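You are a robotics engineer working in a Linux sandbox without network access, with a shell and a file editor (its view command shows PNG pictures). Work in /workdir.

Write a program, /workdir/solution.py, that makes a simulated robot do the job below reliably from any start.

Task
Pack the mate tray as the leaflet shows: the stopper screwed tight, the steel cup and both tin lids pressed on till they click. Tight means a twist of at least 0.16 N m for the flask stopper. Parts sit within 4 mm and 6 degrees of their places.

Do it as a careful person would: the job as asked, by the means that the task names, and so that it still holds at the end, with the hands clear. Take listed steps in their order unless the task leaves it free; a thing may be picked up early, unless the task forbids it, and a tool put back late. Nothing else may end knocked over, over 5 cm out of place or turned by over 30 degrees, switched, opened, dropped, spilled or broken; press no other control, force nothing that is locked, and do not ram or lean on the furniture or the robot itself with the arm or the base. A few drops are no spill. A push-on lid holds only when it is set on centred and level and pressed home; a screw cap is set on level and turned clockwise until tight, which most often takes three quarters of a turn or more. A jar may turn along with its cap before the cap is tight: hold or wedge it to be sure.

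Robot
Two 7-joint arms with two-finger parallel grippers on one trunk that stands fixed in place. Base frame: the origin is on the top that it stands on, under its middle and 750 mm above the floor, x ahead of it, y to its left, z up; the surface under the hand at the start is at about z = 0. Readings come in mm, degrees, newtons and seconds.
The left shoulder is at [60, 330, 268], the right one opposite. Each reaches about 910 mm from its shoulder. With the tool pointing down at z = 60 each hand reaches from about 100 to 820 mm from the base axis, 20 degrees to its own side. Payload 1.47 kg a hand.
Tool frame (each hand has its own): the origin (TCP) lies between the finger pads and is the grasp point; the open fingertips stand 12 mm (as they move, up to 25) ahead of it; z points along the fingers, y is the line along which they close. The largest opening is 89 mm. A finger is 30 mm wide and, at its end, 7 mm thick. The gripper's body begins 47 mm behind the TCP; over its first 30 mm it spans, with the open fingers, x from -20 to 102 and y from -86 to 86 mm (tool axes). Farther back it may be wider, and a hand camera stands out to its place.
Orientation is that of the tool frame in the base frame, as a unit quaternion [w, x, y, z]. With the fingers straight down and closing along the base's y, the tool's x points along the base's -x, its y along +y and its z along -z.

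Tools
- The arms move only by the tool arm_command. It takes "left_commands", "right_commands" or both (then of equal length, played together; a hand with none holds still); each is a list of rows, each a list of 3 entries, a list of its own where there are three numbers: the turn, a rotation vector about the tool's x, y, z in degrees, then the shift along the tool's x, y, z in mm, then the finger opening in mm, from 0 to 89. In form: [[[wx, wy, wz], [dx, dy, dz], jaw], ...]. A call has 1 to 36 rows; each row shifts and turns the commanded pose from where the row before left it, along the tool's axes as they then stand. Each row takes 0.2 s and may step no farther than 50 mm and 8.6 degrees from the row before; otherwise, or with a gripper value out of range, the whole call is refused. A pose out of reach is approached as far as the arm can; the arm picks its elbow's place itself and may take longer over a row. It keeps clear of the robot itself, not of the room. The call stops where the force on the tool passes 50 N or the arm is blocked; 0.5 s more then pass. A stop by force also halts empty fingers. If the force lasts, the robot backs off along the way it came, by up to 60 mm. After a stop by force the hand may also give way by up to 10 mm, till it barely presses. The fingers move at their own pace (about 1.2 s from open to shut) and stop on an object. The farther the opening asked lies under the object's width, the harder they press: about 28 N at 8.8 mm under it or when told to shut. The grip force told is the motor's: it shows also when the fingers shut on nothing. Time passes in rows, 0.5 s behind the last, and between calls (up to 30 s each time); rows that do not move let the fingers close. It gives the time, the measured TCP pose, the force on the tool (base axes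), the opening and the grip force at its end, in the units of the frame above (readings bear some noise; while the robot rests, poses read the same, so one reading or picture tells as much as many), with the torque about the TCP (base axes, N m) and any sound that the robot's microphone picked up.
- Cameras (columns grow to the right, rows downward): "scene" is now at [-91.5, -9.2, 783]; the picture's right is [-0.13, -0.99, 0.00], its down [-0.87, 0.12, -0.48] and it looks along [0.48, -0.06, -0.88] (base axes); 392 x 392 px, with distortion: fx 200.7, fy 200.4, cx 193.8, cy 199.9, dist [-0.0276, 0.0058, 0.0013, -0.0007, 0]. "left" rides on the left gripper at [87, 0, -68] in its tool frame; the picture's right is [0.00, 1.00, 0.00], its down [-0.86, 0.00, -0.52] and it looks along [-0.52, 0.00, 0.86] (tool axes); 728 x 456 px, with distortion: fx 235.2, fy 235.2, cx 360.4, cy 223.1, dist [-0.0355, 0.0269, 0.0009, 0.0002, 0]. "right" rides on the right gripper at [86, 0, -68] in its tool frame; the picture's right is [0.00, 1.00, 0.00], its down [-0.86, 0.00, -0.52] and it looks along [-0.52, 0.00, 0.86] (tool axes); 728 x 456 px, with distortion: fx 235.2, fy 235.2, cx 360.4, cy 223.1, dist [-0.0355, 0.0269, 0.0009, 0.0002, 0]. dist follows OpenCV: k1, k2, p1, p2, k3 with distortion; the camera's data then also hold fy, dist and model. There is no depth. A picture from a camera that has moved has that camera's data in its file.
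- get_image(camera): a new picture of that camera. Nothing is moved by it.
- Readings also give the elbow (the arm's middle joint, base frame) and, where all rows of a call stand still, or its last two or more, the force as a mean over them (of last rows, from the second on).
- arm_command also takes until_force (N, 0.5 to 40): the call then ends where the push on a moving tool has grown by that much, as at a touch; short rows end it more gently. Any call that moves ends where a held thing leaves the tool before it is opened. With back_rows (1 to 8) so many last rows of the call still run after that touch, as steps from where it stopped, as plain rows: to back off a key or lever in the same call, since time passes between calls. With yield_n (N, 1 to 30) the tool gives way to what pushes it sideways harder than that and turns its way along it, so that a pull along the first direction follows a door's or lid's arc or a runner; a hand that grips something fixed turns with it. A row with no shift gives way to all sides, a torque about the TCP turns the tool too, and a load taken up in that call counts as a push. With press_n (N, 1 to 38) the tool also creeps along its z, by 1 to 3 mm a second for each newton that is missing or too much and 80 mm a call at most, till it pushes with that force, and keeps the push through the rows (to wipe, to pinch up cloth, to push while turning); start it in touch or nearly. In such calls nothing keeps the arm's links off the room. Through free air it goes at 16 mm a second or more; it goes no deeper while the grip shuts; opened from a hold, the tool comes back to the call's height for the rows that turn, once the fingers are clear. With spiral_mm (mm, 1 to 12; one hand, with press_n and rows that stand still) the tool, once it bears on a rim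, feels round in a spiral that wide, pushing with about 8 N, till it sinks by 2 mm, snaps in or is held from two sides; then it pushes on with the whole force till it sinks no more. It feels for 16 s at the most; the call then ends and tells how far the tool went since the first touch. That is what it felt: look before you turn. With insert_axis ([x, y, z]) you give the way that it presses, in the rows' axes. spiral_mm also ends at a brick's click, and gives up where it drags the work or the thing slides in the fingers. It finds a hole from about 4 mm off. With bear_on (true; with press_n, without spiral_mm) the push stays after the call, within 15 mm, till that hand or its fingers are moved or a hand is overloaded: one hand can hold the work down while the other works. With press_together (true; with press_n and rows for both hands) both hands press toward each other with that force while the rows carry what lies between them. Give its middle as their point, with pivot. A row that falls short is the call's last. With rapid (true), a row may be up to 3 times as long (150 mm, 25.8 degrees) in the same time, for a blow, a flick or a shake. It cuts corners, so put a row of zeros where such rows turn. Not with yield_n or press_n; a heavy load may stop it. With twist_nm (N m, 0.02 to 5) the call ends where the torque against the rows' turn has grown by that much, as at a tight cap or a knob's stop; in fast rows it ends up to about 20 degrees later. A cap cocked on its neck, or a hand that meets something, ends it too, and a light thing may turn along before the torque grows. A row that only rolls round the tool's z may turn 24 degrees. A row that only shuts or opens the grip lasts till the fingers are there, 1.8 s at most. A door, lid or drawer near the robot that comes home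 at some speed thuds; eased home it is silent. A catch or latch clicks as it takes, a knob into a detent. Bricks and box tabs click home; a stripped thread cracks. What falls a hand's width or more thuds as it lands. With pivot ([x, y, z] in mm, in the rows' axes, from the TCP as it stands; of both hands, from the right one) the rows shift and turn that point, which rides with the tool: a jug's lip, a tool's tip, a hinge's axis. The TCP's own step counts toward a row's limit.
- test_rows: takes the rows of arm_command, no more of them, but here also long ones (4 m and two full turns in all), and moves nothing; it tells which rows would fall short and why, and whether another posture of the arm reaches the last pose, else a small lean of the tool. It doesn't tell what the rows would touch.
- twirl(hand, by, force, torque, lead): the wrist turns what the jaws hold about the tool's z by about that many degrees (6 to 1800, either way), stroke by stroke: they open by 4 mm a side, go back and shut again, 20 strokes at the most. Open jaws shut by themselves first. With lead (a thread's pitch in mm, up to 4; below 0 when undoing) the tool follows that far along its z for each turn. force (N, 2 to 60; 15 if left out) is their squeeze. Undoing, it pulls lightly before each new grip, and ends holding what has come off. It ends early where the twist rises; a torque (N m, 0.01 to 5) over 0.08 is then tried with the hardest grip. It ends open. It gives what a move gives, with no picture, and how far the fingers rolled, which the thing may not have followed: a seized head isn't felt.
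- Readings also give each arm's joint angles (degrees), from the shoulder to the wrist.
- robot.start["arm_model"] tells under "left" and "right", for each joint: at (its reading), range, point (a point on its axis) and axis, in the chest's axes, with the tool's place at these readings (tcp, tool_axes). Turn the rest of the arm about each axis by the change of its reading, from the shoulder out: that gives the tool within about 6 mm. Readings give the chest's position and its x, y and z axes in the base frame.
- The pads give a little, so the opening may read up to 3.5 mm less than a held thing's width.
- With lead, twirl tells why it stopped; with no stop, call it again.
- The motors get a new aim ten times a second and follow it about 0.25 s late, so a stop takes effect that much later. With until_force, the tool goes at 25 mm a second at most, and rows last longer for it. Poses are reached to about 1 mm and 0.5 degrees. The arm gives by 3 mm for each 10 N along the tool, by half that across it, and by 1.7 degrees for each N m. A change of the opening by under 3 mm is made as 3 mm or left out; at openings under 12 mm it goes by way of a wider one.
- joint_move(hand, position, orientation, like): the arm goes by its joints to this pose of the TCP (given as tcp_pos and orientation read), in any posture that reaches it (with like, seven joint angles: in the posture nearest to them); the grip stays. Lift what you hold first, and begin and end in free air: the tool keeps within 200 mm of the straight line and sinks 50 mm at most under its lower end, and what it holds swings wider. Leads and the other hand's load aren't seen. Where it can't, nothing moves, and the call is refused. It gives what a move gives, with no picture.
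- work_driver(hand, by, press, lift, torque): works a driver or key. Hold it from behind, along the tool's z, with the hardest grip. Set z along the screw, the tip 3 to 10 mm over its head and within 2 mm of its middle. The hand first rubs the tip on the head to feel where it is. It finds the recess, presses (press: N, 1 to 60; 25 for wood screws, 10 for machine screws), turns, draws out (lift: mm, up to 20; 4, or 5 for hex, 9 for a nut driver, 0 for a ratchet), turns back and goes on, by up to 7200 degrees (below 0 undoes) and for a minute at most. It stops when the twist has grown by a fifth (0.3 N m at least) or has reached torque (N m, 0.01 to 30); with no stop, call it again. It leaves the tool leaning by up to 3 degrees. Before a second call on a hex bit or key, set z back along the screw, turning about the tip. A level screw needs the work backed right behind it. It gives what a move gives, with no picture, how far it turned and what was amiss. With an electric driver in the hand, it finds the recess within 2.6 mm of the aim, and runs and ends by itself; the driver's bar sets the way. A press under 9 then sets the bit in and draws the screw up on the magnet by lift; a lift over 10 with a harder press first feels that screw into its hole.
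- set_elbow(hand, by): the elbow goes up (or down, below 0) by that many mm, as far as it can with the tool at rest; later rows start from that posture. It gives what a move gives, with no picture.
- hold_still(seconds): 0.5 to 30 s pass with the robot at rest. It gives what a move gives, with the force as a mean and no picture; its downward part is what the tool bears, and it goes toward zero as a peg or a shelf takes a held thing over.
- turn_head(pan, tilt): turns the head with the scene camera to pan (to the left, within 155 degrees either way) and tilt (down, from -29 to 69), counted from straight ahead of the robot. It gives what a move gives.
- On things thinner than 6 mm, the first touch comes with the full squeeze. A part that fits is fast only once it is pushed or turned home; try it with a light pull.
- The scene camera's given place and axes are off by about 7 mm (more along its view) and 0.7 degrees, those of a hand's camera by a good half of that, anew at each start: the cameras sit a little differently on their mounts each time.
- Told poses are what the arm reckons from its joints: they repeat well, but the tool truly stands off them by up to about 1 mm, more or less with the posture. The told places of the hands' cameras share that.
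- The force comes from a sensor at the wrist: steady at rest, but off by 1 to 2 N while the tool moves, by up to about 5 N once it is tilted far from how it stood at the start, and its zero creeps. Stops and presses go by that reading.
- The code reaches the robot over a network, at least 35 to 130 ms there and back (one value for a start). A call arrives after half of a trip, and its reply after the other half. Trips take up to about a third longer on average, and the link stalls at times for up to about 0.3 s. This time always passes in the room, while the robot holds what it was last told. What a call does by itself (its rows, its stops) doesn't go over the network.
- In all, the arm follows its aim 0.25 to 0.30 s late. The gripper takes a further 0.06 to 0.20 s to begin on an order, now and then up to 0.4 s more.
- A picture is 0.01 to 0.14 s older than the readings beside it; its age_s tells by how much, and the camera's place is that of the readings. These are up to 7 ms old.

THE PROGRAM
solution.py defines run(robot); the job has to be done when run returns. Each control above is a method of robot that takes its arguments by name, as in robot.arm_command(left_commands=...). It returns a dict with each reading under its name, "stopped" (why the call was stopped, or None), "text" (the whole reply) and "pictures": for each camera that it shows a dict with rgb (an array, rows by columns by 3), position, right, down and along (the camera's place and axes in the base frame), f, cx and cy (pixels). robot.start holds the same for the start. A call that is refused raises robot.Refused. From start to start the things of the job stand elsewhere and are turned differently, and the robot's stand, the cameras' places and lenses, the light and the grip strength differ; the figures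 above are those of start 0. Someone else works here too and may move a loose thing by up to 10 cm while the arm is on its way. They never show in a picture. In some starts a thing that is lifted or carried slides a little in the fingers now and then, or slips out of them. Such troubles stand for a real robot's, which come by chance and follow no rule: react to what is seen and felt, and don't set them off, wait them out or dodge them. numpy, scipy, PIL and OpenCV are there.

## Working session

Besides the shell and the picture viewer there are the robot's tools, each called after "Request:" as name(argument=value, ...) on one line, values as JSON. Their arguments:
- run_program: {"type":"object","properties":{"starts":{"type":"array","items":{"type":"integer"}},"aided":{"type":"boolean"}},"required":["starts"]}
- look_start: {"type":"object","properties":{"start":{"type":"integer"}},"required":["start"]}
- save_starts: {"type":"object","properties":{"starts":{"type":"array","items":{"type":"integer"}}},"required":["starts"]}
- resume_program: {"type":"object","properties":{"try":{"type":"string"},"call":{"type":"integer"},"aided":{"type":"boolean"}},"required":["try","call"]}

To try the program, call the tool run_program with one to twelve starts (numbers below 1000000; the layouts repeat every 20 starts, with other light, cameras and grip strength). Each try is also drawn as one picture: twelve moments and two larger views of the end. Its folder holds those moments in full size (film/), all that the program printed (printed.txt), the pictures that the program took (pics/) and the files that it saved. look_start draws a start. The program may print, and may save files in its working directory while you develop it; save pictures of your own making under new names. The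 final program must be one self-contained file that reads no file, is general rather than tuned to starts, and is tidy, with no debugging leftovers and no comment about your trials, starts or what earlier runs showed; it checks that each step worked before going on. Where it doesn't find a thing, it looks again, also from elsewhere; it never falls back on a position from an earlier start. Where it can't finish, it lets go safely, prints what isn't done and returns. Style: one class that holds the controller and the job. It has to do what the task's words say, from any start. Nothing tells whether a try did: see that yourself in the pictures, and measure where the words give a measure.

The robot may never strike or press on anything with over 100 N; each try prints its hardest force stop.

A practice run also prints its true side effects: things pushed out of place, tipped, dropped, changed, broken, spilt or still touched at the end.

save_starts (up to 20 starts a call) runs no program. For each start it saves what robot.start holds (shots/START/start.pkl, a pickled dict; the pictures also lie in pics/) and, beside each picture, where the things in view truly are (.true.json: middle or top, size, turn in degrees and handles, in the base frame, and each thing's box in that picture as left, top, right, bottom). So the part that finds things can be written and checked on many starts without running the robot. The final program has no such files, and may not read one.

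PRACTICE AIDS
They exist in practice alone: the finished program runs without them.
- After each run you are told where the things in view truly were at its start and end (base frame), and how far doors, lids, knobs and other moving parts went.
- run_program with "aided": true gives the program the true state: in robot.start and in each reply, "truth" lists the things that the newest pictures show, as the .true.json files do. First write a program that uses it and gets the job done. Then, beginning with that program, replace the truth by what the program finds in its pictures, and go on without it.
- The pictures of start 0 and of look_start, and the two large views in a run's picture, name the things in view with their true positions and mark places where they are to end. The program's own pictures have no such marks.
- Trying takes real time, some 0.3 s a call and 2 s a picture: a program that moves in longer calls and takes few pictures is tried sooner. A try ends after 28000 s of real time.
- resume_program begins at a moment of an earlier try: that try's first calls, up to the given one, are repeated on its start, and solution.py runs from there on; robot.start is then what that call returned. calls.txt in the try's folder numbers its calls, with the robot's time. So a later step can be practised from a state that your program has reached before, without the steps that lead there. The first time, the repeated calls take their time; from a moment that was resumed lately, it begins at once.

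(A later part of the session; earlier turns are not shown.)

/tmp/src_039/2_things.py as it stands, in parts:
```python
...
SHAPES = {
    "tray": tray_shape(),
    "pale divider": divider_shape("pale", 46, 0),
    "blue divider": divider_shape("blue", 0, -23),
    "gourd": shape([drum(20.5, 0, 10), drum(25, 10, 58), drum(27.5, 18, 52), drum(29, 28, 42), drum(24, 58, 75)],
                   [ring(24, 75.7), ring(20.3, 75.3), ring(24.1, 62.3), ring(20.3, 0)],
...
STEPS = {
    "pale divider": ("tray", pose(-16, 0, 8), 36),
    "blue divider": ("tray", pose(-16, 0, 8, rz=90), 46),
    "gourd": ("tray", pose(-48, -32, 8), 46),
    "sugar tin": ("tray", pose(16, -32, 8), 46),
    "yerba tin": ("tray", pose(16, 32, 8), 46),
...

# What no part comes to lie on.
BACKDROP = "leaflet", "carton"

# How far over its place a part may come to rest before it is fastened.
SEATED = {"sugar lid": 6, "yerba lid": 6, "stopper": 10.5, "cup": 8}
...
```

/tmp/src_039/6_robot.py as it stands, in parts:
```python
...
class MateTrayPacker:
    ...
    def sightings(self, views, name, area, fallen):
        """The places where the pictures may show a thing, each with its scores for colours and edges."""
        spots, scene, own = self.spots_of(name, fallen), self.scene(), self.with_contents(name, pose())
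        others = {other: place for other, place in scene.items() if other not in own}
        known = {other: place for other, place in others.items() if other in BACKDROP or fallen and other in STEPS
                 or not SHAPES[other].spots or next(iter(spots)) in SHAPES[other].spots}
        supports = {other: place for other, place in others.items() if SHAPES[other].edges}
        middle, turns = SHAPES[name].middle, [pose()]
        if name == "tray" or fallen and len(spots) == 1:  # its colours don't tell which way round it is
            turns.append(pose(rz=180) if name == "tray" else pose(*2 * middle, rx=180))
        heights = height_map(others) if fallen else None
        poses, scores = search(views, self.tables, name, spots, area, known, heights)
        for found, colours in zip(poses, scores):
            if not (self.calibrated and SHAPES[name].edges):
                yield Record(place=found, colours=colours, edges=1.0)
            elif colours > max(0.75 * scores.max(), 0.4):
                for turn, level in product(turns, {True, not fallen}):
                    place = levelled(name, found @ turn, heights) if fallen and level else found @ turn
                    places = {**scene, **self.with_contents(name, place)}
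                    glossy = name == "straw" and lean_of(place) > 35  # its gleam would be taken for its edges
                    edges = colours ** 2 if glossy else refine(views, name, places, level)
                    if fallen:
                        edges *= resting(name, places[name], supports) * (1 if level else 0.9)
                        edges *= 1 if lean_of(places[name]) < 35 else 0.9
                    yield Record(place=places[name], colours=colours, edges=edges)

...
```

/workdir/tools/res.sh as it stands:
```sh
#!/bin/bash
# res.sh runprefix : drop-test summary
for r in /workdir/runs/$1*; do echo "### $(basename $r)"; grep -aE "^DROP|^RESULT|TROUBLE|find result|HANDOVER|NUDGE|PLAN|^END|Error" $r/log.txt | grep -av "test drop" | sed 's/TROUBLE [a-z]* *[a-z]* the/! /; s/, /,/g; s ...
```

```bash
cd /workdir; grep -n BACKDROP src/*.py; python - <<'E'
import re
p='src/6_robot.py'; s=open(p).read()
old='''        known = {other: place for other, place in others.items() if other in BACKDROP or fallen and other in STEPS
                 or not SHAPES[other].spots or next(iter(spots)) in SHAPES[other].spots}
'''
new='''        masked = {"leaflet", "carton", *STEPS} if fallen else {"leaflet"}
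        known = {other: place for other, place in others.items()
                 if other in masked or not SHAPES[other].spots or next(iter(spots)) in SHAPES[other].spots}
'''
assert old in s
open(p,'w').write(s.replace(old,new))
p='src/2_things.py'; s=open(p).read()
old='''# What no part comes to lie on.
BACKDROP = "leaflet", "carton"

'''
assert old in s
open(p,'w').write(s.replace(old,''))
E
python tools/build.py aided; cat tools/show.py | head -30
export OMP_NUM_THREADS=1 OPENBLAS_NUM_THREADS=1; (python tools/t_find.py $(seq 20 29) > /tmp/o0 2>&1 & python tools/t_find.py $(seq 30 39) > /tmp/o1 2>&1; wait; cat /tmp/o0 /tmp/o1)
```

```text
src/2_things.py:192:BACKDROP = "leaflet", "carton"
src/6_robot.py:329:        known = {other: place for other, place in others.items() if other in BACKDROP or fallen and other in STEPS
2014 lines
exec(open('/workdir/tools/base.py').read())
def load(run):
    f=open(f'/workdir/runs/{run}/looks.pkl','rb'); out=[]
    while True:
        try: o=pickle.load(f)
        except Exception: return out
        out+=o if isinstance(o,list) else [o]
def view(L):
    p=dict(L['pic']); p['rgb']=cv2.imdecode(p['png'],1)
    v=view_of(p,L["hand"],[(gripper_shape(max(11,round(L["opening"]))).solids[:-1],L['tool'])]); v.camera=v.told@L['mounts'][L['hand']]; v.rgb=p['rgb']; return v
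def state(L):
    m=MateTrayPacker.__new__(MateTrayPacker); m.places=dict(L['places']); m.held=L['held'] and Record(**L['held']); m.now=L['now']; m.mounts=L['mounts']; m.packed=L['packed']; m.seats=dict(L.get('seats',{})); m.tables=L.get('tables'); m.calibrated=True; m.failures=[]; m.efforts={}; st=pickle.load(open('/workdir/shots/0/start.pkl','rb')); m.arms={h:arm_of(st,h) for h in OTHER}; return m
def draw(v,places,names,k=3,crop=None):
    im=cv2.resize(v.rgb[...,::-1].copy(),None,fx=k,fy=k,interpolation=cv2.INTER_CUBIC); U=[]
    for i,n in enumerate(names):
        E=edges_seen(v,n,places); uv=project(v.lens,v.camera,E[:,:3])*k+(k-1)/2; U.append(uv)
        for u,w in uv: cv2.circle(im,(int(u*16),int(w*16)),12,[(0,255,255),(255,0,255),(0,255,0)][i%3],-1,cv2.LINE_AA,4)
    if crop: x0,y0,x1,y1=crop; im=im[y0*k:y1*k,x0*k:x1*k]
    return im
20 48s dm [0.2, 0.1] 
21 44s dm [0.1, 0.1] 
22 46s dm [0.2, 0.1] stand 1/-0 c0.55 e0.63 n0.00
23 46s dm [0.3, 0.1] 
24 49s dm [0.2, 0.1] **carton 7/5 c0.66 e1.00 n0.87
25 48s dm [0.2, 0.2] 
26 45s dm [0.3, 0.2] stand 0/0 c0.55 e0.43 n0.00
27 46s dm [0.2, 0.1] yerba tin 2/-0 c0.61 e0.55 n0.00
28 46s dm [0.1, 0.1] 
29 46s dm [0.1, 0.1] 
30 47s dm [0.1, 0.1] 
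31 45s dm [0.2, 0.3] 
32 48s dm [0.1, 0.1] 
33 46s dm [0.2, 0.2] **sugar tin 4/-1 c0.72 e0.53 n0.00 | **sugar lid 3/-0 c0.87 e0.80 n0.00 | **cup 3/0 c0.91 e0.65 n0.00
34 46s dm [0.2, 0.1] **sugar tin 3/1 c0.63 e0.55 n0.00
35 47s dm [0.1, 0.2] **carton 4/6 c0.54 e1.00 n0.96
36 46s dm [0.3, 0.4] 
37 45s dm [0.4, 0.1] **sugar tin 3/0 c0.81 e0.52 n0.00 | **yerba tin 3/1 c0.84 e0.62 n0.00
38 46s dm [0.1, 0.2] carton 6/-4 c0.60 e1.00 n0.95
39 47s dm [0.2, 0.1] **carton 5/5 c0.55 e1.00 n0.91 | stand 1/-0 c0.58 e0.48 n0.00
```

```bash
cd /workdir; cat dev/aided.py; cp -r src /tmp/src_039b
```

```text
exec(open('/workdir/dev/common.py').read())
BACK={v:k for k,v in NAMES.items()}
class Dev(MateTrayPacker):
    def vs(s,name,T):
        t=s.robot.truth.get(BACK.get(name,name))
        if not t: return None
        if t['tilt']>3: return np.round(apply(T,SHAPES[name].middle)-t['centre'],1).tolist(),'tilt %.0f/%.0f'%(lean_of(T),t['tilt'])
        P=poses([t])[name]; return np.round(T[:3,3]-P[:3,3],1).tolist(),round(wrap(yaw_of(T)-yaw_of(P),SHAPES[name].repeat or 1e-9))
    def look(s,hand):
        v=super().look(hand); p=dict(s.robot.pics.pop()); p['png']=cv2.imencode('.png',p.pop('rgb'))[1]
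        pickle.dump(dict(pic=p,hand=hand,tool=s.tool(hand),opening=s.now[hand+'_opening'],places=dict(s.places),seats=dict(s.seats),tables=dict(s.tables),held=s.held and dict(vars(s.held)),mounts=dict(s.mounts),truth=dict(s.robot.truth),step=s.step,packed=list(s.packed),now={k:v for k,v in s.now.items() if k not in('pictures','text','truth')}),s.looks); s.looks.flush(); s.nl+=1
        return v
    def measure(s,views,name,*a):
        r=super().measure(views,name,*a)
        log('  measure',name,'look',s.nl-1,'moved',six(inverse(s.places[name])@r[0]),'seen %d share %.2f'%r[1:],'vs truth',s.vs(name,r[0])); return r
    def sightings(s,views,name,area,fallen):
        r=list(super().sightings(views,name,area,fallen))
        if s.step!='survey': log('  find',name,'fallen' if fallen else 'standing','look',s.nl-1,[('%.2f %.2f'%(e.colours,e.edges),s.vs(name,e.place)) for e in r])
        return r
    def measure_held(s,view):
        old=s.held.pose; r=super().measure_held(view); P=pose(z=12)
        log('  held',s.held.name,'look',s.nl-1,'moved',six(inverse(P)@s.held.pose@inverse(old)@P),r,'vs truth',s.vs(s.held.name,s.tool(s.held.hand)@s.held.pose)); return r
    def find(s,views,name,*a,**k):
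        r=super().find(views,name,*a,**k)
        if s.step!='survey': log('  find result',name,r,r and s.vs(name,s.places[name]))
        return r
    def push(s,plan):
        log('  NUDGE',plan.hand,np.round(plan.first[:3,3]),np.round(plan.last[:3,3])); super().push(plan)
    def hand_over(s,plan):
        log('  HANDOVER cost %.1f'%plan.cost,six(plan.place)); super().hand_over(plan)
    def sink(s,home,depth):
        r=super().sink(home,depth); log('  short by %.1f'%(s.tool(s.held.hand)[2,3]-home[2,3]),s.held.name,r,s.now[s.held.hand+'_ft_torque']); return r
    def take(s,plan):
        log('  PLAN',plan.name,plan.hand,'cost %.1f'%plan.cost,'lean %.0f'%lean_of(s.places[plan.name]@inverse(plan.pose)@DOWN),'grip %.0f'%lean_of(plan.pose@DOWN),np.round(s.places[plan.name][:3,3])); super().take(plan)
        if plan.name in s.drops: s.drop(plan,s.drops.pop(plan.name))
    def drop(s,plan,how):
        hand,name=plan.hand,plan.name; rnd=np.random.default_rng(int(abs(s.robot.start['right_tcp_pos'][0])*10)+len(name)+SEED)
        if how=='any': how=rnd.choice(['lift','carry'])
        if how=='lift': s.move(hand,raised(s.aims[hand],rnd.uniform(0,25))@pose(*rnd.normal(0,2,2),0,*rnd.normal(0,4,2)))
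        elif how=='carry':
            s.rise(hand); a=s.angles(hand); b=angles_for(s.arms[hand],s.aloft(hand,plan.goal@inverse(plan.pose),s.held)); u=rnd.uniform(0,.8)
            s.swing_to(hand,posture(s.arms[hand],a+u*(b-a))[0]@pose(0,0,0,*rnd.normal(0,5,2)))
        else:
            spot=s.free_spots(name)[0]; s.travel(hand,raised(spot,how[0]+130)@pose(rz=yaw_of(s.scene()[name]))@inverse(plan.pose)); s.move(hand,s.aims[hand]@pose(rx=how[1],ry=how[2]))
            g=s.aims[hand]
            while apply(g@s.held.pose,SHAPES[name].skin)[:,2].min()>how[0] and s.room(raised(g,-10),89,s.held)>25: g=raised(g,-10)
            s.move(hand,g)
        log('DROP',name,how); s.play(hand,[[*STILL,min(s.held.width+12,89)]]); s.call('hold_still',seconds=2.0); raise RuntimeError('test drop')
    def touch_top(s,h,n):
        r=super().touch_top(h,n); log('  top of',n,'%.1f'%r); return r
    def report(s,t): log('TROUBLE',s.step,t); ONLY or print(s.step,':',str(t)[:90])
    def keep(s,tag):
        log('KEEP',tag,'call',s.robot.n); s.t=s.now['time_s']; s.states[tag]=pickle.dumps({k:v for k,v in vars(s).items() if k in('t','places','mounts','jaws','held','packed','arms','aims','seats','tables','calibrated','attempt','failures','clicked')}); pickle.dump(s.states,open('states.pkl','wb'))
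    def pack(s,name):
        if name in s.packed or ONLY and name not in ONLY: return True
        if STOP and list(STEPS).index(name)>list(STEPS).index(STOP): raise Exception('stop')
        s.step=name; log('==',name,s.now['time_s']); s.keep(name); r=super().pack(name)
        if ONLY: log('RESULT',name,r); print(name,r)
        if ONLY and not r:
            try: s.get_clear()
            except RuntimeError: pass
            if s.held: return False
        return r or bool(ONLY)
    def recover(s,name):
        s.keep('recover%d'%s.robot.n); super().recover(name)
    def survey(s):
        if RESUME:
            import glob
            C=[(t,pickle.loads(b)) for f in glob.glob('/workdir/runs/%s*/states.pkl'%RESUME) for t,b in pickle.load(open(f,'rb')).items()]
            tag,st=min(C,key=lambda c: sum(np.abs(c[1]['aims'][h]-s.tool(h)).max() for h in OTHER)+abs(c[1].get('t',s.now['time_s'])-s.now['time_s'])+(sum(np.abs(c[1]['arms'][h].base-s.arms[h].base).max() for h in OTHER)>1)*0); log('RESUME',tag); vars(s).update(st)
            if tag.startswith('recover'): s.step=[n for n in STEPS if n not in s.packed and (not ONLY or n in ONLY)][0]; s.recover(s.step)
            return
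        r=super().survey(); log({h:six(T) for h,T in s.mounts.items()}); log({n:(s.vs(n,s.places[n]),round(float(r[n][1]),2)) for n in r})
RESUME=None
STOP=None
ONLY=None
SEED=0
DROPS={}
def run(robot):
    robot.start.setdefault('arm_model',pickle.load(open('/workdir/shots/0/start.pkl','rb'))['arm_model'])
    d=Dev(Spy(robot)); d.looks=open('looks.pkl','wb'); d.nl=0; d.states={}; d.step='survey'; d.robot.handled=lambda: d.held and d.held.name; d.robot.hand=lambda: d.held.hand; d.drops=dict(DROPS)
    try: d.run()
    except Exception as e:
        import traceback; log(traceback.format_exc()); print('ERR',d.step,repr(e))
    import resource; log('END packed',len(d.packed),'cpu %.0f'%time.process_time(),'MB',resource.getrusage(0).ru_maxrss//1024)
```

Request:
run_program(starts=[88,89,90,91,92,93,94,95,96,97,98,99], aided=true)

```text
start 88: the program ran to its end; ended at 1125 s after 600 calls; force stops 0; side effects: none; picture: runs/039_start88/film.png
truly, at the start (base frame, mm): mate tray middle [412.0, 177.0, 22.0], turned -96.0 degrees; pale divider middle [209.0, 252.0, 29.0], turned -79.0 degrees; blue divider middle [249.0, 260.0, 29.0], turned -79.0 degrees; small gourd middle [427.0, 481.0, 38.0], turned -130.0 degrees; small yerba tin middle [255.0, 78.0, 44.0], turned 3.0 degrees; small sugar tin middle [356.0, -293.0, 44.0], turned 51.0 degrees; small flask middle [478.0, 8.0, 76.0], turned -18.0 degrees; steel straw middle [456.0, -132.0, 86.0], turned -101.0 degrees; straw brush middle [448.0, -185.0, 70.0], turned -101.0 degrees; yerba tin lid middle [309.0, -84.0, 14.0], turned -97.0 degrees; sugar tin lid middle [281.0, -168.0, 14.0], turned -70.0 degrees; flask stopper middle [170.0, -24.0, 14.0], turned -30.0 degrees;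 steel cup middle [345.0, 332.0, 18.0], turned -123.0 degrees; leaflet middle [639.0, 50.0, 133.0], turned -90.0 degrees; cracker box middle [655.0, 530.0, 53.0], turned -83.0 degrees; drilled block middle [452.0, -159.0, 20.0], turned -101.0 degrees
truly, at the end (base frame, mm): mate tray middle [412.0, 177.0, 22.0], turned -96.0 degrees; pale divider middle [413.0, 193.0, 31.0], turned -96.0 degrees; blue divider middle [413.0, 193.0, 31.0], turned 174.0 degrees; small gourd middle [385.0, 228.0, 46.0], turned -136.0 degrees; small yerba tin middle [442.0, 158.0, 52.0], turned 86.0 degrees; small sugar tin middle [378.0, 165.0, 52.0], turned 83.0 degrees; small flask middle [448.0, 223.0, 84.0], turned 89.0 degrees; steel straw middle [372.0, 108.0, 88.0], turned -96.0 degrees; straw brush middle [437.0, 102.0, 72.0], turned -93.0 degrees; yerba tin lid middle [442.0, 158.0, 100.0], turned -102.0 degrees; sugar tin lid middle [378.0, 165.0, 100.0], turned -77.0 degrees; steel cup middle [448.0, 223.0, 163.0], turned -174.0 degrees
pale divider : the right hand fell short: stopped in row 6 (right hand): the held thing left the tool; th
pale divider : the right arm was stopped: stopped (right hand): the held thing left the tool; the command
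pale divider : the left hand fell short: stopped in row 5 (left hand): the held thing left the tool; the 
yerba tin : the left hand fell short: stopped in row 5 (left hand): the held thing left the tool; the 
The tray is packed.

start 89: the program ran to its end; ended at 991 s after 587 calls; force stops 0; side effects: none; picture: runs/039_start89/film.png
truly, at the start (base frame, mm): mate tray middle [271.0, -276.0, 22.0], turned 2.0 degrees; pale divider middle [75.0, -115.0, 29.0], turned -124.0 degrees; blue divider middle [108.0, -137.0, 29.0], turned -124.0 degrees; small gourd middle [289.0, 2.0, 38.0], turned -48.0 degrees; small yerba tin middle [420.0, -322.0, 44.0], turned 21.0 degrees; small sugar tin middle [246.0, -478.0, 44.0], turned -14.0 degrees; small flask middle [331.0, -129.0, 76.0], turned 130.0 degrees; steel straw middle [372.0, -449.0, 86.0], turned -121.0 degrees; straw brush middle [345.0, -496.0, 70.0], turned -121.0 degrees; flask stopper middle [412.0, -237.0, 14.0], turned 126.0 degrees; steel cup middle [487.0, -1.0, 18.0], turned 82.0 degrees; leaflet middle [588.0, -276.0, 133.0], turned -91.0 degrees; drilled block middle [359.0, -473.0, 20.0], turned -121.0 degrees; cracker box middle [605.0, 180.0, 53.0], turned -83.0 degrees; divider stand middle [92.0, -126.0, 9.0], turned -124.0 degrees
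truly, at the end (base frame, mm): mate tray middle [271.0, -277.0, 22.0], turned 2.0 degrees; pale divider middle [255.0, -277.0, 31.0], turned 2.0 degrees; blue divider middle [255.0, -277.0, 31.0], turned -88.0 degrees; small gourd middle [224.0, -310.0, 46.0], turned 44.0 degrees; small yerba tin middle [285.0, -244.0, 52.0], turned 2.0 degrees; small sugar tin middle [288.0, -308.0, 52.0], turned 3.0 degrees; small flask middle [222.0, -245.0, 84.0], turned 101.0 degrees; steel straw middle [345.0, -307.0, 88.0], turned 2.0 degrees; straw brush middle [343.0, -242.0, 72.0], turned -13.0 degrees; yerba tin lid middle [285.0, -244.0, 100.0], turned 177.0 degrees; sugar tin lid middle [288.0, -308.0, 100.0], turned 22.0 degrees; steel cup middle [222.0, -245.0, 163.0], turned -5.0 degrees
The tray is packed.

start 90: the program ran to its end; ended at 1047 s after 576 calls; force stops 0; side effects: none; picture: runs/039_start90/film.png
truly, at the start (base frame, mm): mate tray middle [339.0, -163.0, 22.0], turned -92.0 degrees; pale divider middle [223.0, 90.0, 29.0], turned -96.0 degrees; blue divider middle [262.0, 86.0, 29.0], turned -96.0 degrees; small gourd middle [238.0, 214.0, 38.0], turned -73.0 degrees; small yerba tin middle [475.0, -283.0, 44.0], turned 30.0 degrees; small sugar tin middle [179.0, -139.0, 44.0], turned -140.0 degrees; small flask middle [354.0, 99.0, 76.0], turned 94.0 degrees; steel straw middle [324.0, -329.0, 86.0], turned -83.0 degrees; straw brush middle [331.0, -383.0, 70.0], turned -83.0 degrees; yerba tin lid middle [78.0, -107.0, 14.0], turned -40.0 degrees; sugar tin lid middle [149.0, -395.0, 14.0], turned -10.0 degrees; flask stopper middle [489.0, -180.0, 14.0], turned 101.0 degrees; steel cup middle [418.0,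 -22.0, 18.0], turned 14.0 degrees; drilled block middle [328.0, -356.0, 20.0], turned -83.0 degrees; leaflet middle [640.0, -109.0, 133.0], turned -90.0 degrees; divider stand middle [243.0, 88.0, 9.0], turned -96.0 degrees
truly, at the end (base frame, mm): mate tray middle [339.0, -163.0, 22.0], turned -92.0 degrees; pale divider middle [339.0, -147.0, 31.0], turned -92.0 degrees; blue divider middle [339.0, -147.0, 31.0], turned -2.0 degrees; small gourd middle [308.0, -114.0, 46.0], turned -73.0 degrees; small yerba tin middle [370.0, -180.0, 52.0], turned 85.0 degrees; small sugar tin middle [306.0, -178.0, 52.0], turned -89.0 degrees; small flask middle [371.0, -115.0, 84.0], turned 159.0 degrees; steel straw middle [304.0, -234.0, 88.0], turned -92.0 degrees; straw brush middle [368.0, -237.0, 72.0], turned -92.0 degrees; yerba tin lid middle [370.0, -180.0, 100.0], turned -44.0 degrees; sugar tin lid middle [306.0, -178.0, 100.0], turned 93.0 degrees; flask stopper middle [371.0, -115.0, 161.0], turned -80.0 degrees; steel cup middle [371.0, -115.0, 163.0], turned 35.0 degrees
sugar tin : the sugar tin isn't where it was expected
cup : the left hand fell short: stopped in row 5 (left hand): the held thing left the tool; the 
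The tray is packed.

start 91: the program ran to its end; ended at 949 s after 507 calls; force stops 0; side effects: none; picture: runs/039_start91/film.png
truly, at the start (base frame, mm): mate tray middle [235.0, -101.0, 22.0], turned 90.0 degrees; pale divider middle [241.0, 124.0, 29.0], turned -103.0 degrees; blue divider middle [281.0, 115.0, 29.0], turned -103.0 degrees; small gourd middle [297.0, 279.0, 38.0], turned 17.0 degrees; small yerba tin middle [307.0, -449.0, 44.0], turned -96.0 degrees; small sugar tin middle [156.0, -276.0, 44.0], turned -21.0 degrees; small flask middle [394.0, 197.0, 76.0], turned 166.0 degrees; steel straw middle [373.0, -282.0, 86.0], turned -110.0 degrees; straw brush middle [356.0, -334.0, 70.0], turned -110.0 degrees; yerba tin lid middle [107.0, -7.0, 14.0], turned -72.0 degrees; sugar tin lid middle [509.0, -423.0, 14.0], turned 8.0 degrees; flask stopper middle [211.0, 260.0, 14.0], turned -126.0 degrees; steel cup middle [361.0, 48.0, 18.0], turned -149.0 degrees; drilled block middle [365.0, -308.0, 20.0], turned -110.0 degrees; leaflet middle [568.0, -131.0, 133.0], turned -84.0 degrees; cracker box middle [605.0, 380.0, 53.0], turned -83.0 degrees
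truly, at the end (base frame, mm): mate tray middle [235.0, -101.0, 22.0], turned 91.0 degrees; pale divider middle [235.0, -117.0, 31.0], turned -89.0 degrees; blue divider middle [235.0, -116.0, 31.0], turned -179.0 degrees; small gourd middle [266.0, -148.0, 46.0], turned 3.0 degrees; small yerba tin middle [203.0, -86.0, 52.0], turned 89.0 degrees; small sugar tin middle [267.0, -85.0, 52.0], turned -91.0 degrees; small flask middle [202.0, -148.0, 84.0], turned -157.0 degrees; steel straw middle [267.0, -28.0, 88.0], turned 90.0 degrees; straw brush middle [202.0, -28.0, 72.0], turned 91.0 degrees; yerba tin lid middle [203.0, -86.0, 100.0], turned -121.0 degrees; sugar tin lid middle [267.0, -85.0, 100.0], turned -8.0 degrees; steel cup middle [202.0, -148.0, 163.0], turned -149.0 degrees
The tray is packed.

start 92: the program ran to its end; ended at 767 s after 367 calls; force stops 0; side effects: none; picture: runs/039_start92/film.png
truly, at the start (base frame, mm): mate tray middle [367.0, 24.0, 22.0], turned 10.0 degrees; pale divider middle [293.0, 195.0, 29.0], turned -53.0 degrees; blue divider middle [325.0, 219.0, 29.0], turned -53.0 degrees; small gourd middle [466.0, 235.0, 38.0], turned -40.0 degrees; small yerba tin middle [426.0, -274.0, 44.0], turned -173.0 degrees; small sugar tin middle [320.0, -134.0, 44.0], turned 83.0 degrees; small flask middle [210.0, 366.0, 76.0], turned -91.0 degrees; steel straw middle [454.0, -143.0, 86.0], turned -78.0 degrees; straw brush middle [466.0, -196.0, 70.0], turned -78.0 degrees; yerba tin lid middle [177.0, -167.0, 14.0], turned 149.0 degrees; sugar tin lid middle [281.0, -237.0, 14.0], turned -37.0 degrees; flask stopper middle [218.0, 80.0, 14.0], turned -153.0 degrees; steel cup middle [581.0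, 298.0, 18.0], turned -118.0 degrees; drilled block middle [460.0, -169.0, 20.0], turned -78.0 degrees; leaflet middle [638.0, 10.0, 133.0], turned -88.0 degrees; divider stand middle [309.0, 207.0, 9.0], turned -53.0 degrees
truly, at the end (base frame, mm): mate tray middle [367.0, 24.0, 22.0], turned 10.0 degrees; pale divider middle [352.0, 22.0, 31.0], turned -170.0 degrees; blue divider middle [351.0, 22.0, 31.0], turned -80.0 degrees; small gourd middle [326.0, -15.0, 46.0], turned -76.0 degrees; small yerba tin middle [377.0, 58.0, 52.0], turned -171.0 degrees; small sugar tin middle [389.0, -5.0, 52.0], turned 11.0 degrees; small flask middle [210.0, 366.0, 76.0], turned -91.0 degrees; steel straw middle [453.0, -143.0, 86.0], turned -78.0 degrees; straw brush middle [465.0, -196.0, 70.0], turned -78.0 degrees; yerba tin lid middle [512.0, -162.0, 15.0], turned -178.0 degrees; sugar tin lid middle [389.0, -5.0, 100.0], turned -40.0 degrees; flask stopper middle [218.0, 80.0, 14.0], turned -153.0 degrees; steel cup middle [581.0, 298.0, 18.0], turned -118.0 degrees
yerba tin : the right hand fell short: stopped in row 4 (right hand): the held thing left the tool; th
yerba lid : the left arm was stopped: stopped (left hand): the held thing left the tool; the commanded
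yerba lid : neither hand can get hold of the yerba lid
yerba lid : neither hand can get hold of the yerba lid
yerba lid : neither hand can get hold of the yerba lid
yerba lid : neither hand can get hold of the yerba lid
yerba lid : neither hand can get hold of the yerba lid
Not packed: yerba lid, flask, stopper, cup, brush, straw.

start 93: the program ran to its end; ended at 907 s after 525 calls; force stops 0; side effects: none; picture: runs/039_start93/film.png
truly, at the start (base frame, mm): mate tray middle [338.0, -82.0, 22.0], turned -87.0 degrees; pale divider middle [246.0, 132.0, 29.0], turned -91.0 degrees; blue divider middle [286.0, 131.0, 29.0], turned -91.0 degrees; small gourd middle [374.0, 288.0, 38.0], turned 12.0 degrees; small yerba tin middle [480.0, -223.0, 44.0], turned 32.0 degrees; small sugar tin middle [507.0, -481.0, 44.0], turned 35.0 degrees; small flask middle [131.0, -121.0, 76.0], turned 143.0 degrees; steel straw middle [471.0, -304.0, 86.0], turned -92.0 degrees; straw brush middle [470.0, -358.0, 70.0], turned -92.0 degrees; yerba tin lid middle [392.0, -224.0, 14.0], turned -89.0 degrees; sugar tin lid middle [335.0, -385.0, 14.0], turned -76.0 degrees; flask stopper middle [237.0, -225.0, 14.0], turned 23.0 degrees; steel cup middle [541.0, 254.0, 18.0], turned -88.0 degrees; drilled block middle [471.0, -331.0, 20.0], turned -92.0 degrees; leaflet middle [649.0, -75.0, 133.0], turned -90.0 degrees; divider stand middle [266.0, 131.0, 9.0], turned -91.0 degrees
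truly, at the end (base frame, mm): mate tray middle [337.0, -82.0, 22.0], turned -87.0 degrees; pale divider middle [336.0, -66.0, 31.0], turned -87.0 degrees; blue divider middle [336.0, -66.0, 31.0], turned -177.0 degrees; small gourd middle [303.0, -35.0, 46.0], turned -59.0 degrees; small yerba tin middle [370.0, -97.0, 52.0], turned 94.0 degrees; small sugar tin middle [306.0, -100.0, 52.0], turned 93.0 degrees; small flask middle [366.0, -32.0, 84.0], turned -150.0 degrees; steel straw middle [308.0, -157.0, 88.0], turned -87.0 degrees; straw brush middle [373.0, -154.0, 72.0], turned -87.0 degrees; yerba tin lid middle [370.0, -97.0, 100.0], turned -25.0 degrees; sugar tin lid middle [306.0, -100.0, 100.0], turned -14.0 degrees; steel cup middle [366.0, -32.0, 163.0], turned -116.0 degrees
sugar tin : the right hand fell short: stopped in row 5 (right hand): the held thing left the tool; th
The tray is packed.

start 94: the program ran to its end; ended at 959 s after 530 calls; force stops 0; side effects: none; picture: runs/039_start94/film.png
truly, at the start (base frame, mm): mate tray middle [432.0, 118.0, 22.0], turned 89.0 degrees; pale divider middle [181.0, 83.0, 29.0], turned -92.0 degrees; blue divider middle [221.0, 82.0, 29.0], turned -92.0 degrees; small gourd middle [204.0, 351.0, 38.0], turned -150.0 degrees; small yerba tin middle [323.0, -216.0, 44.0], turned 61.0 degrees; small sugar tin middle [294.0, -461.0, 44.0], turned -71.0 degrees; small flask middle [345.0, 258.0, 76.0], turned -100.0 degrees; steel straw middle [460.0, -234.0, 86.0], turned -75.0 degrees; straw brush middle [475.0, -286.0, 70.0], turned -75.0 degrees; yerba tin lid middle [271.0, -343.0, 14.0], turned -167.0 degrees; sugar tin lid middle [228.0, -119.0, 14.0], turned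 -44.0 degrees; flask stopper middle [249.0, 189.0, 14.0], turned 7.0 degrees; steel cup middle [339.0, -31.0, 18.0], turned 16.0 degrees; leaflet middle [633.0, -34.0, 133.0], turned -93.0 degrees; drilled block middle [468.0, -260.0, 20.0], turned -75.0 degrees; divider stand middle [201.0, 82.0, 9.0], turned -92.0 degrees
truly, at the end (base frame, mm): mate tray middle [432.0, 118.0, 22.0], turned 89.0 degrees; pale divider middle [432.0, 102.0, 31.0], turned -91.0 degrees; blue divider middle [432.0, 102.0, 31.0], turned -1.0 degrees; small gourd middle [463.0, 70.0, 46.0], turned 167.0 degrees; small yerba tin middle [400.0, 135.0, 52.0], turned 90.0 degrees; small sugar tin middle [464.0, 134.0, 52.0], turned -89.0 degrees; small flask middle [400.0, 71.0, 84.0], turned -80.0 degrees; steel straw middle [466.0, 190.0, 88.0], turned 89.0 degrees; straw brush middle [402.0, 191.0, 72.0], turned 74.0 degrees; yerba tin lid middle [400.0, 135.0, 100.0], turned 42.0 degrees; sugar tin lid middle [464.0, 134.0, 100.0], turned -13.0 degrees; steel cup middle [400.0, 71.0, 163.0], turned 15.0 degrees
sugar lid : the sugar lid isn't where it was expected
The tray is packed.

start 95: the program ran to its end; ended at 1127 s after 621 calls; force stops 0; side effects: none; picture: runs/039_start95/film.png
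truly, at the start (base frame, mm): mate tray middle [353.0, 16.0, 22.0], turned -72.0 degrees; pale divider middle [165.0, 175.0, 29.0], turned -93.0 degrees; blue divider middle [205.0, 173.0, 29.0], turned -93.0 degrees; small gourd middle [307.0, 393.0, 38.0], turned 3.0 degrees; small yerba tin middle [171.0, -79.0, 44.0], turned 50.0 degrees; small sugar tin middle [275.0, -144.0, 44.0], turned 173.0 degrees; small flask middle [513.0, 391.0, 76.0], turned 56.0 degrees; steel straw middle [397.0, -190.0, 86.0], turned -88.0 degrees; straw brush middle [399.0, -244.0, 70.0], turned -88.0 degrees; yerba tin lid middle [171.0, -255.0, 14.0], turned -127.0 degrees; sugar tin lid middle [394.0, -336.0, 14.0], turned 129.0 degrees; flask stopper middle [101.0, 35.0, 14.0], turned 180.0 degrees; steel cup middle [321.0, 237.0, 18.0], turned 52.0 degrees; leaflet middle [597.0, 69.0, 133.0], turned -85.0 degrees; cracker box middle [655.0, 530.0, 53.0], turned -83.0 degrees; drilled block middle [399.0, -217.0, 20.0], turned -88.0 degrees
truly, at the end (base frame, mm): mate tray middle [353.0, 15.0, 22.0], turned -72.0 degrees; pale divider middle [348.0, 30.0, 31.0], turned 108.0 degrees; blue divider middle [347.0, 30.0, 31.0], turned -162.0 degrees; small gourd middle [308.0, 51.0, 46.0], turned -69.0 degrees; small yerba tin middle [388.0, 10.0, 52.0], turned 107.0 degrees; small sugar tin middle [327.0, -10.0, 52.0], turned 110.0 degrees; small flask middle [368.0, 72.0, 84.0], turned 121.0 degrees; steel straw middle [343.0, -65.0, 88.0], turned -72.0 degrees; straw brush middle [406.0, -45.0, 72.0], turned -85.0 degrees; yerba tin lid middle [388.0, 10.0, 100.0], turned -1.0 degrees; sugar tin lid middle [327.0, -10.0, 100.0], turned 44.0 degrees; steel cup middle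 [368.0, 72.0, 163.0], turned 56.0 degrees
pale divider : the right hand fell short: stopped in row 5 (right hand): the held thing left the tool; th
yerba tin : the yerba tin isn't where it was expected
yerba lid : the left hand fell short: stopped in row 29 (left hand): the held thing left the tool; the
yerba lid : the yerba lid isn't where it was expected
yerba lid : the yerba lid isn't where it was expected
The tray is packed.

start 96: the program ran to its end; ended at 1317 s after 749 calls; force stops 0; side effects: none; picture: runs/039_start96/film.png
truly, at the start (base frame, mm): mate tray middle [297.0, 11.0, 22.0], turned 99.0 degrees; pale divider middle [174.0, 252.0, 29.0], turned -122.0 degrees; blue divider middle [208.0, 231.0, 29.0], turned -122.0 degrees; small gourd middle [94.0, 102.0, 38.0], turned -29.0 degrees; small yerba tin middle [148.0, -103.0, 44.0], turned 4.0 degrees; small sugar tin middle [226.0, -267.0, 44.0], turned 107.0 degrees; small flask middle [395.0, 282.0, 76.0], turned -127.0 degrees; steel straw middle [374.0, -244.0, 86.0], turned -53.0 degrees; straw brush middle [408.0, -287.0, 70.0], turned -53.0 degrees; yerba tin lid middle [512.0, -351.0, 14.0], turned 148.0 degrees; sugar tin lid middle [404.0, -154.0, 14.0], turned -132.0 degrees; flask stopper middle [433.0, 134.0, 14.0], turned -157.0 degrees; steel cup middle [282.0, 455.0, 18.0], turned 70.0 degrees; cracker box middle [605.0, 480.0, 53.0], turned -83.0 degrees; leaflet middle [592.0, -13.0, 133.0], turned -89.0 degrees; drilled block middle [391.0, -265.0, 20.0], turned -53.0 degrees
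truly, at the end (base frame, mm): mate tray middle [297.0, 10.0, 22.0], turned 99.0 degrees; pale divider middle [300.0, -6.0, 31.0], turned -81.0 degrees; blue divider middle [300.0, -6.0, 31.0], turned -171.0 degrees; small gourd middle [338.0, -32.0, 46.0], turned -35.0 degrees; small yerba tin middle [264.0, 21.0, 52.0], turned -80.0 degrees; small sugar tin middle [328.0, 31.0, 52.0], turned 89.0 degrees; small flask middle [273.0, -42.0, 84.0], turned -99.0 degrees; steel straw middle [318.0, 87.0, 88.0], turned 98.0 degrees; straw brush middle [255.0, 77.0, 72.0], turned 87.0 degrees; yerba tin lid middle [264.0, 21.0, 100.0], turned -172.0 degrees; sugar tin lid middle [328.0, 31.0, 100.0], turned -163.0 degrees; steel cup middle [273.0, -42.0, 163.0], turned 4.0 degrees
pale divider : the right hand fell short: None
pale divider : the pale divider doesn't go into the tray
pale divider : the pale divider doesn't go into the stand
sugar tin : the left hand fell short: stopped in row 5 (left hand): the held thing left the tool; the 
The tray is packed.

start 97: the program ran to its end; ended at 326 s after 160 calls; force stops 0; side effects: mate calabash is still touched; picture: runs/039_start97/film.png
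truly, at the start (base frame, mm): mate tray middle [239.0, -189.0, 22.0], turned -25.0 degrees; pale divider middle [363.0, 107.0, 29.0], turned -86.0 degrees; blue divider middle [403.0, 110.0, 29.0], turned -86.0 degrees; small gourd middle [107.0, 121.0, 38.0], turned 60.0 degrees; small yerba tin middle [152.0, -430.0, 44.0], turned 120.0 degrees; small sugar tin middle [296.0, -547.0, 44.0], turned 130.0 degrees; small flask middle [112.0, -27.0, 76.0], turned 11.0 degrees; steel straw middle [391.0, -339.0, 86.0], turned -72.0 degrees; straw brush middle [409.0, -390.0, 70.0], turned -72.0 degrees; yerba tin lid middle [271.0, -384.0, 14.0], turned -51.0 degrees; sugar tin lid middle [556.0, -514.0, 14.0], turned -164.0 degrees; flask stopper middle [460.0, -112.0, 14.0], turned 104.0 degrees; steel cup middle [532.0, 188.0, 18.0], turned 77.0 degrees; drilled block middle [400.0, -365.0, 20.0], turned -72.0 degrees; divider stand middle [383.0, 109.0, 9.0], turned -86.0 degrees; leaflet middle [632.0, -157.0, 133.0], turned -87.0 degrees
truly, at the end (base frame, mm): mate tray middle [239.0, -189.0, 22.0], turned -25.0 degrees; pale divider middle [224.0, -182.0, 31.0], turned 155.0 degrees; blue divider middle [224.0, -183.0, 31.0], turned -115.0 degrees; small gourd middle [107.0, 121.0, 238.0], turned 60.0 degrees; small yerba tin middle [152.0, -430.0, 44.0], turned 120.0 degrees; small sugar tin middle [296.0, -547.0, 44.0], turned 130.0 degrees; small flask middle [112.0, -27.0, 76.0], turned 11.0 degrees; steel straw middle [391.0, -339.0, 86.0], turned -72.0 degrees; straw brush middle [409.0, -390.0, 70.0], turned -72.0 degrees; yerba tin lid middle [271.0, -384.0, 14.0], turned -51.0 degrees; sugar tin lid middle [556.0, -514.0, 14.0], turned -164.0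 degrees; flask stopper middle [460.0, -112.0, 14.0], turned 104.0 degrees; steel cup middle [532.0, 188.0, 18.0], turned 77.0 degrees; divider stand middle [382.0, 109.0, 9.0], turned -86.0 degrees
gourd : the left hand has no free way
gourd : the left hand has no free way
gourd : the left hand has no free way
gourd : the left hand has no free way
gourd : the left hand has no free way
gourd : the left hand has no free way
gourd : the left hand has no free way
Not packed: gourd, sugar tin, yerba tin, sugar lid, yerba lid, flask, stopper, cup, brush, straw.

start 98: the program ran to its end; ended at 1208 s after 629 calls; force stops 0; side effects: none; picture: runs/039_start98/film.png
truly, at the start (base frame, mm): mate tray middle [179.0, -59.0, 22.0], turned 85.0 degrees; pale divider middle [227.0, 150.0, 29.0], turned -96.0 degrees; blue divider middle [266.0, 146.0, 29.0], turned -96.0 degrees; small gourd middle [405.0, 279.0, 38.0], turned -155.0 degrees; small yerba tin middle [191.0, -370.0, 44.0], turned -174.0 degrees; small sugar tin middle [348.0, -293.0, 44.0], turned 121.0 degrees; small flask middle [591.0, 223.0, 76.0], turned -140.0 degrees; steel straw middle [434.0, -233.0, 86.0], turned -75.0 degrees; straw brush middle [448.0, -285.0, 70.0], turned -75.0 degrees; yerba tin lid middle [431.0, -463.0, 14.0], turned 75.0 degrees; sugar tin lid middle [199.0, -263.0, 14.0], turned 95.0 degrees; flask stopper middle [338.0, 17.0, 14.0], turned 44.0 degrees; steel cup middle [403.0, -98.0, 18.0], turned 75.0 degrees; drilled block middle [442.0, -259.0, 20.0], turned -75.0 degrees; leaflet middle [610.0, -74.0, 133.0], turned -93.0 degrees; divider stand middle [246.0, 148.0, 9.0], turned -96.0 degrees
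truly, at the end (base frame, mm): mate tray middle [178.0, -59.0, 22.0], turned 85.0 degrees; pale divider middle [177.0, -75.0, 31.0], turned -95.0 degrees; blue divider middle [177.0, -75.0, 31.0], turned 175.0 degrees; small gourd middle [207.0, -110.0, 46.0], turned -160.0 degrees; small yerba tin middle [147.0, -40.0, 52.0], turned 86.0 degrees; small sugar tin middle [212.0, -45.0, 52.0], turned 82.0 degrees; small flask middle [143.0, -103.0, 84.0], turned 166.0 degrees; steel straw middle [217.0, 10.0, 88.0], turned 85.0 degrees; straw brush middle [153.0, 17.0, 72.0], turned 70.0 degrees; yerba tin lid middle [147.0, -40.0, 100.0], turned 162.0 degrees; sugar tin lid middle [212.0, -45.0, 100.0], turned 101.0 degrees; steel cup middle [143.0, -103.0, 163.0], turned 41.0 degrees
sugar lid : the left hand fell short: stopped in row 4 (left hand): the held thing left the tool; the 
sugar lid : the sugar lid isn't where it was expected
sugar lid : the sugar lid isn't where it was expected
flask : the left hand fell short: stopped in row 5 (left hand): the held thing left the tool; the 
The tray is packed.

start 99: the program ran to its end; ended at 2039 s after 1072 calls; force stops 0; side effects: mate flask on the floor; picture: runs/039_start99/film.png
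truly, at the start (base frame, mm): mate tray middle [349.0, -53.0, 22.0], turned 78.0 degrees; pale divider middle [242.0, 297.0, 29.0], turned -89.0 degrees; blue divider middle [282.0, 297.0, 29.0], turned -89.0 degrees; small gourd middle [541.0, 441.0, 38.0], turned 123.0 degrees; small yerba tin middle [177.0, 100.0, 44.0], turned -167.0 degrees; small sugar tin middle [295.0, -214.0, 44.0], turned -19.0 degrees; small flask middle [355.0, 248.0, 76.0], turned -39.0 degrees; steel straw middle [453.0, -230.0, 86.0], turned -88.0 degrees; straw brush middle [456.0, -284.0, 70.0], turned -88.0 degrees; yerba tin lid middle [90.0, -118.0, 14.0], turned 82.0 degrees; sugar tin lid middle [278.0, 105.0, 14.0], turned 144.0 degrees; flask stopper middle [476.0, 323.0, 14.0], turned -55.0 degrees; steel cup middle [81.0, 85.0, 18.0], turned 101.0 degrees; leaflet middle [598.0, 28.0, 133.0], turned -90.0 degrees; drilled block middle [455.0, -257.0, 20.0], turned -88.0 degrees; divider stand middle [262.0, 297.0, 9.0], turned -89.0 degrees
truly, at the end (base frame, mm): mate tray middle [348.0, -54.0, 22.0], turned 78.0 degrees; pale divider middle [344.0, -69.0, 31.0], turned 78.0 degrees; small gourd middle [369.0, -108.0, 46.0], turned 126.0 degrees; small yerba tin middle [320.0, -31.0, 52.0], turned -102.0 degrees; small sugar tin middle [383.0, -45.0, 52.0], turned -99.0 degrees; small flask middle [640.0, 1436.0, -721.0], turned 19.0 degrees; steel straw middle [453.0, -230.0, 86.0], turned -88.0 degrees; straw brush middle [456.0, -284.0, 70.0], turned -88.0 degrees; yerba tin lid middle [320.0, -31.0, 100.0], turned 84.0 degrees; sugar tin lid middle [383.0, -45.0, 100.0], turned 164.0 degrees; flask stopper middle [476.0, 323.0, 14.0], turned -55.0 degrees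; steel cup middle [81.0, 85.0, 18.0], turned 101.0 degrees
blue divider : the blue divider doesn't go into the tray
flask : the left hand fell short: stopped in row 5 (left hand): the held thing left the tool; the 
flask : the flask is nowhere to be seen
flask : the flask is nowhere to be seen
flask : the flask is nowhere to be seen
flask : the flask is nowhere to be seen
flask : the flask is nowhere to be seen
Not packed: flask, stopper, cup, brush, straw.
```

```bash
cd /workdir; W=150 bash tools/res.sh 039 | grep -av "PLAN" | head -120
```

```text
### 039_start88
!  right hand fell short: stopped in row 6 (right hand): the held thing left the tool
!  right arm was stopped: stopped (right hand): the held thing left the tool
f pale divider True ([0.9,-0.6,-0.0],0)
!  left hand fell short: stopped in row 5 (left hand): the held thing left the tool
f pale divider True ([-0.4,0.5,-0.0],0)
!  left hand fell short: stopped in row 5 (left hand): the held thing left the tool
f yerba tin True ([-0.8,0.3,-0.0],-1)
END packed 12 cpu 133 MB 315
### 039_start89
END packed 12 cpu 108 MB 313
### 039_start90
!  sugar tin isn't where it was expected
f sugar tin True ([-1.7,-0.3,0.0],-1)
!  left hand fell short: stopped in row 5 (left hand): the held thing left the tool
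f cup True ([-1.7,-0.0,-0.0],0)
END packed 12 cpu 123 MB 313
### 039_start91
END packed 12 cpu 98 MB 311
### 039_start92
!  right hand fell short: stopped in row 4 (right hand): the held thing left the tool
f yerba tin True ([-0.4,-0.9,-0.0],-1)
!  left arm was stopped: stopped (left hand): the held thing left the tool
f yerba lid True ([-1.2,-1.6,1.2],'tilt 138/146')
TROUBLE yerba lid neither hand can get hold of the yerba lid
TROUBLE yerba lid neither hand can get hold of the yerba lid
TROUBLE yerba lid neither hand can get hold of the yerba lid
TROUBLE yerba lid neither hand can get hold of the yerba lid
TROUBLE yerba lid neither hand can get hold of the yerba lid
END packed 6 cpu 164 MB 319
### 039_start93
!  right hand fell short: stopped in row 5 (right hand): the held thing left the tool
f sugar tin True ([-0.9,-1.0,-0.0],-1)
END packed 12 cpu 95 MB 316
### 039_start94
!  sugar lid isn't where it was expected
END packed 12 cpu 124 MB 311
### 039_start95
!  right hand fell short: stopped in row 5 (right hand): the held thing left the tool
f pale divider True ([-0.5,0.2,0.0],0)
!  yerba tin isn't where it was expected
f yerba tin True ([-0.1,-1.4,-0.0],-1)
!  left hand fell short: stopped in row 29 (left hand): the held thing left the tool
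f yerba lid True ([-0.5,0.1,-0.0],0)
!  yerba lid isn't where it was expected
!  yerba lid isn't where it was expected
END packed 12 cpu 118 MB 315
### 039_start96
!  right hand fell short: None
!  pale divider doesn't go into the tray
!  pale divider doesn't go into the stand
!  left hand fell short: stopped in row 5 (left hand): the held thing left the tool
f sugar tin True ([0.7,-0.1,-0.7],'tilt 90/90')
f yerba tin True ([1.1,-0.5,0.0],0)
HANDOVER cost 6.8 [398.2,39.9,288.5,-13.4,-78.0,139.5]
END packed 12 cpu 161 MB 316
### 039_start97
!  left hand has no free way
!  left hand has no free way
!  left hand has no free way
!  left hand has no free way
!  left hand has no free way
!  left hand has no free way
!  left hand has no free way
END packed 2 cpu 75 MB 310
### 039_start98
!  left hand fell short: stopped in row 4 (left hand): the held thing left the tool
f sugar lid True ([-0.4,0.6,0.0],0)
!  sugar lid isn't where it was expected
!  sugar lid isn't where it was expected
!  left hand fell short: stopped in row 5 (left hand): the held thing left the tool
f flask True ([-0.2,0.9,-0.0],'tilt 90/90')
HANDOVER cost 2.2 [380.0,55.8,257.7,33.1,-38.6,93.1]
END packed 12 cpu 162 MB 309
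### 039_start99
!  blue divider doesn't go into the tray
!  left hand fell short: stopped in row 5 (left hand): the held thing left the tool
f flask False False
f flask False False
f flask False False
f flask False False
f flask False False
!  flask is nowhere to be seen
f flask False False
f flask False False
f flask False False
f flask False False
f flask False False
!  flask is nowhere to be seen
f flask False False
f flask False False
f flask False False
f flask False False
f flask False False
!  flask is nowhere to be seen
f flask False False
f flask False False
f flask False False
f flask False False
f flask False False
!  flask is nowhere to be seen
f flask False False
f flask False False
f flask False False
f flask False False
f flask False False
!  flask is nowhere to be seen
END packed 7 cpu 492 MB 549
```

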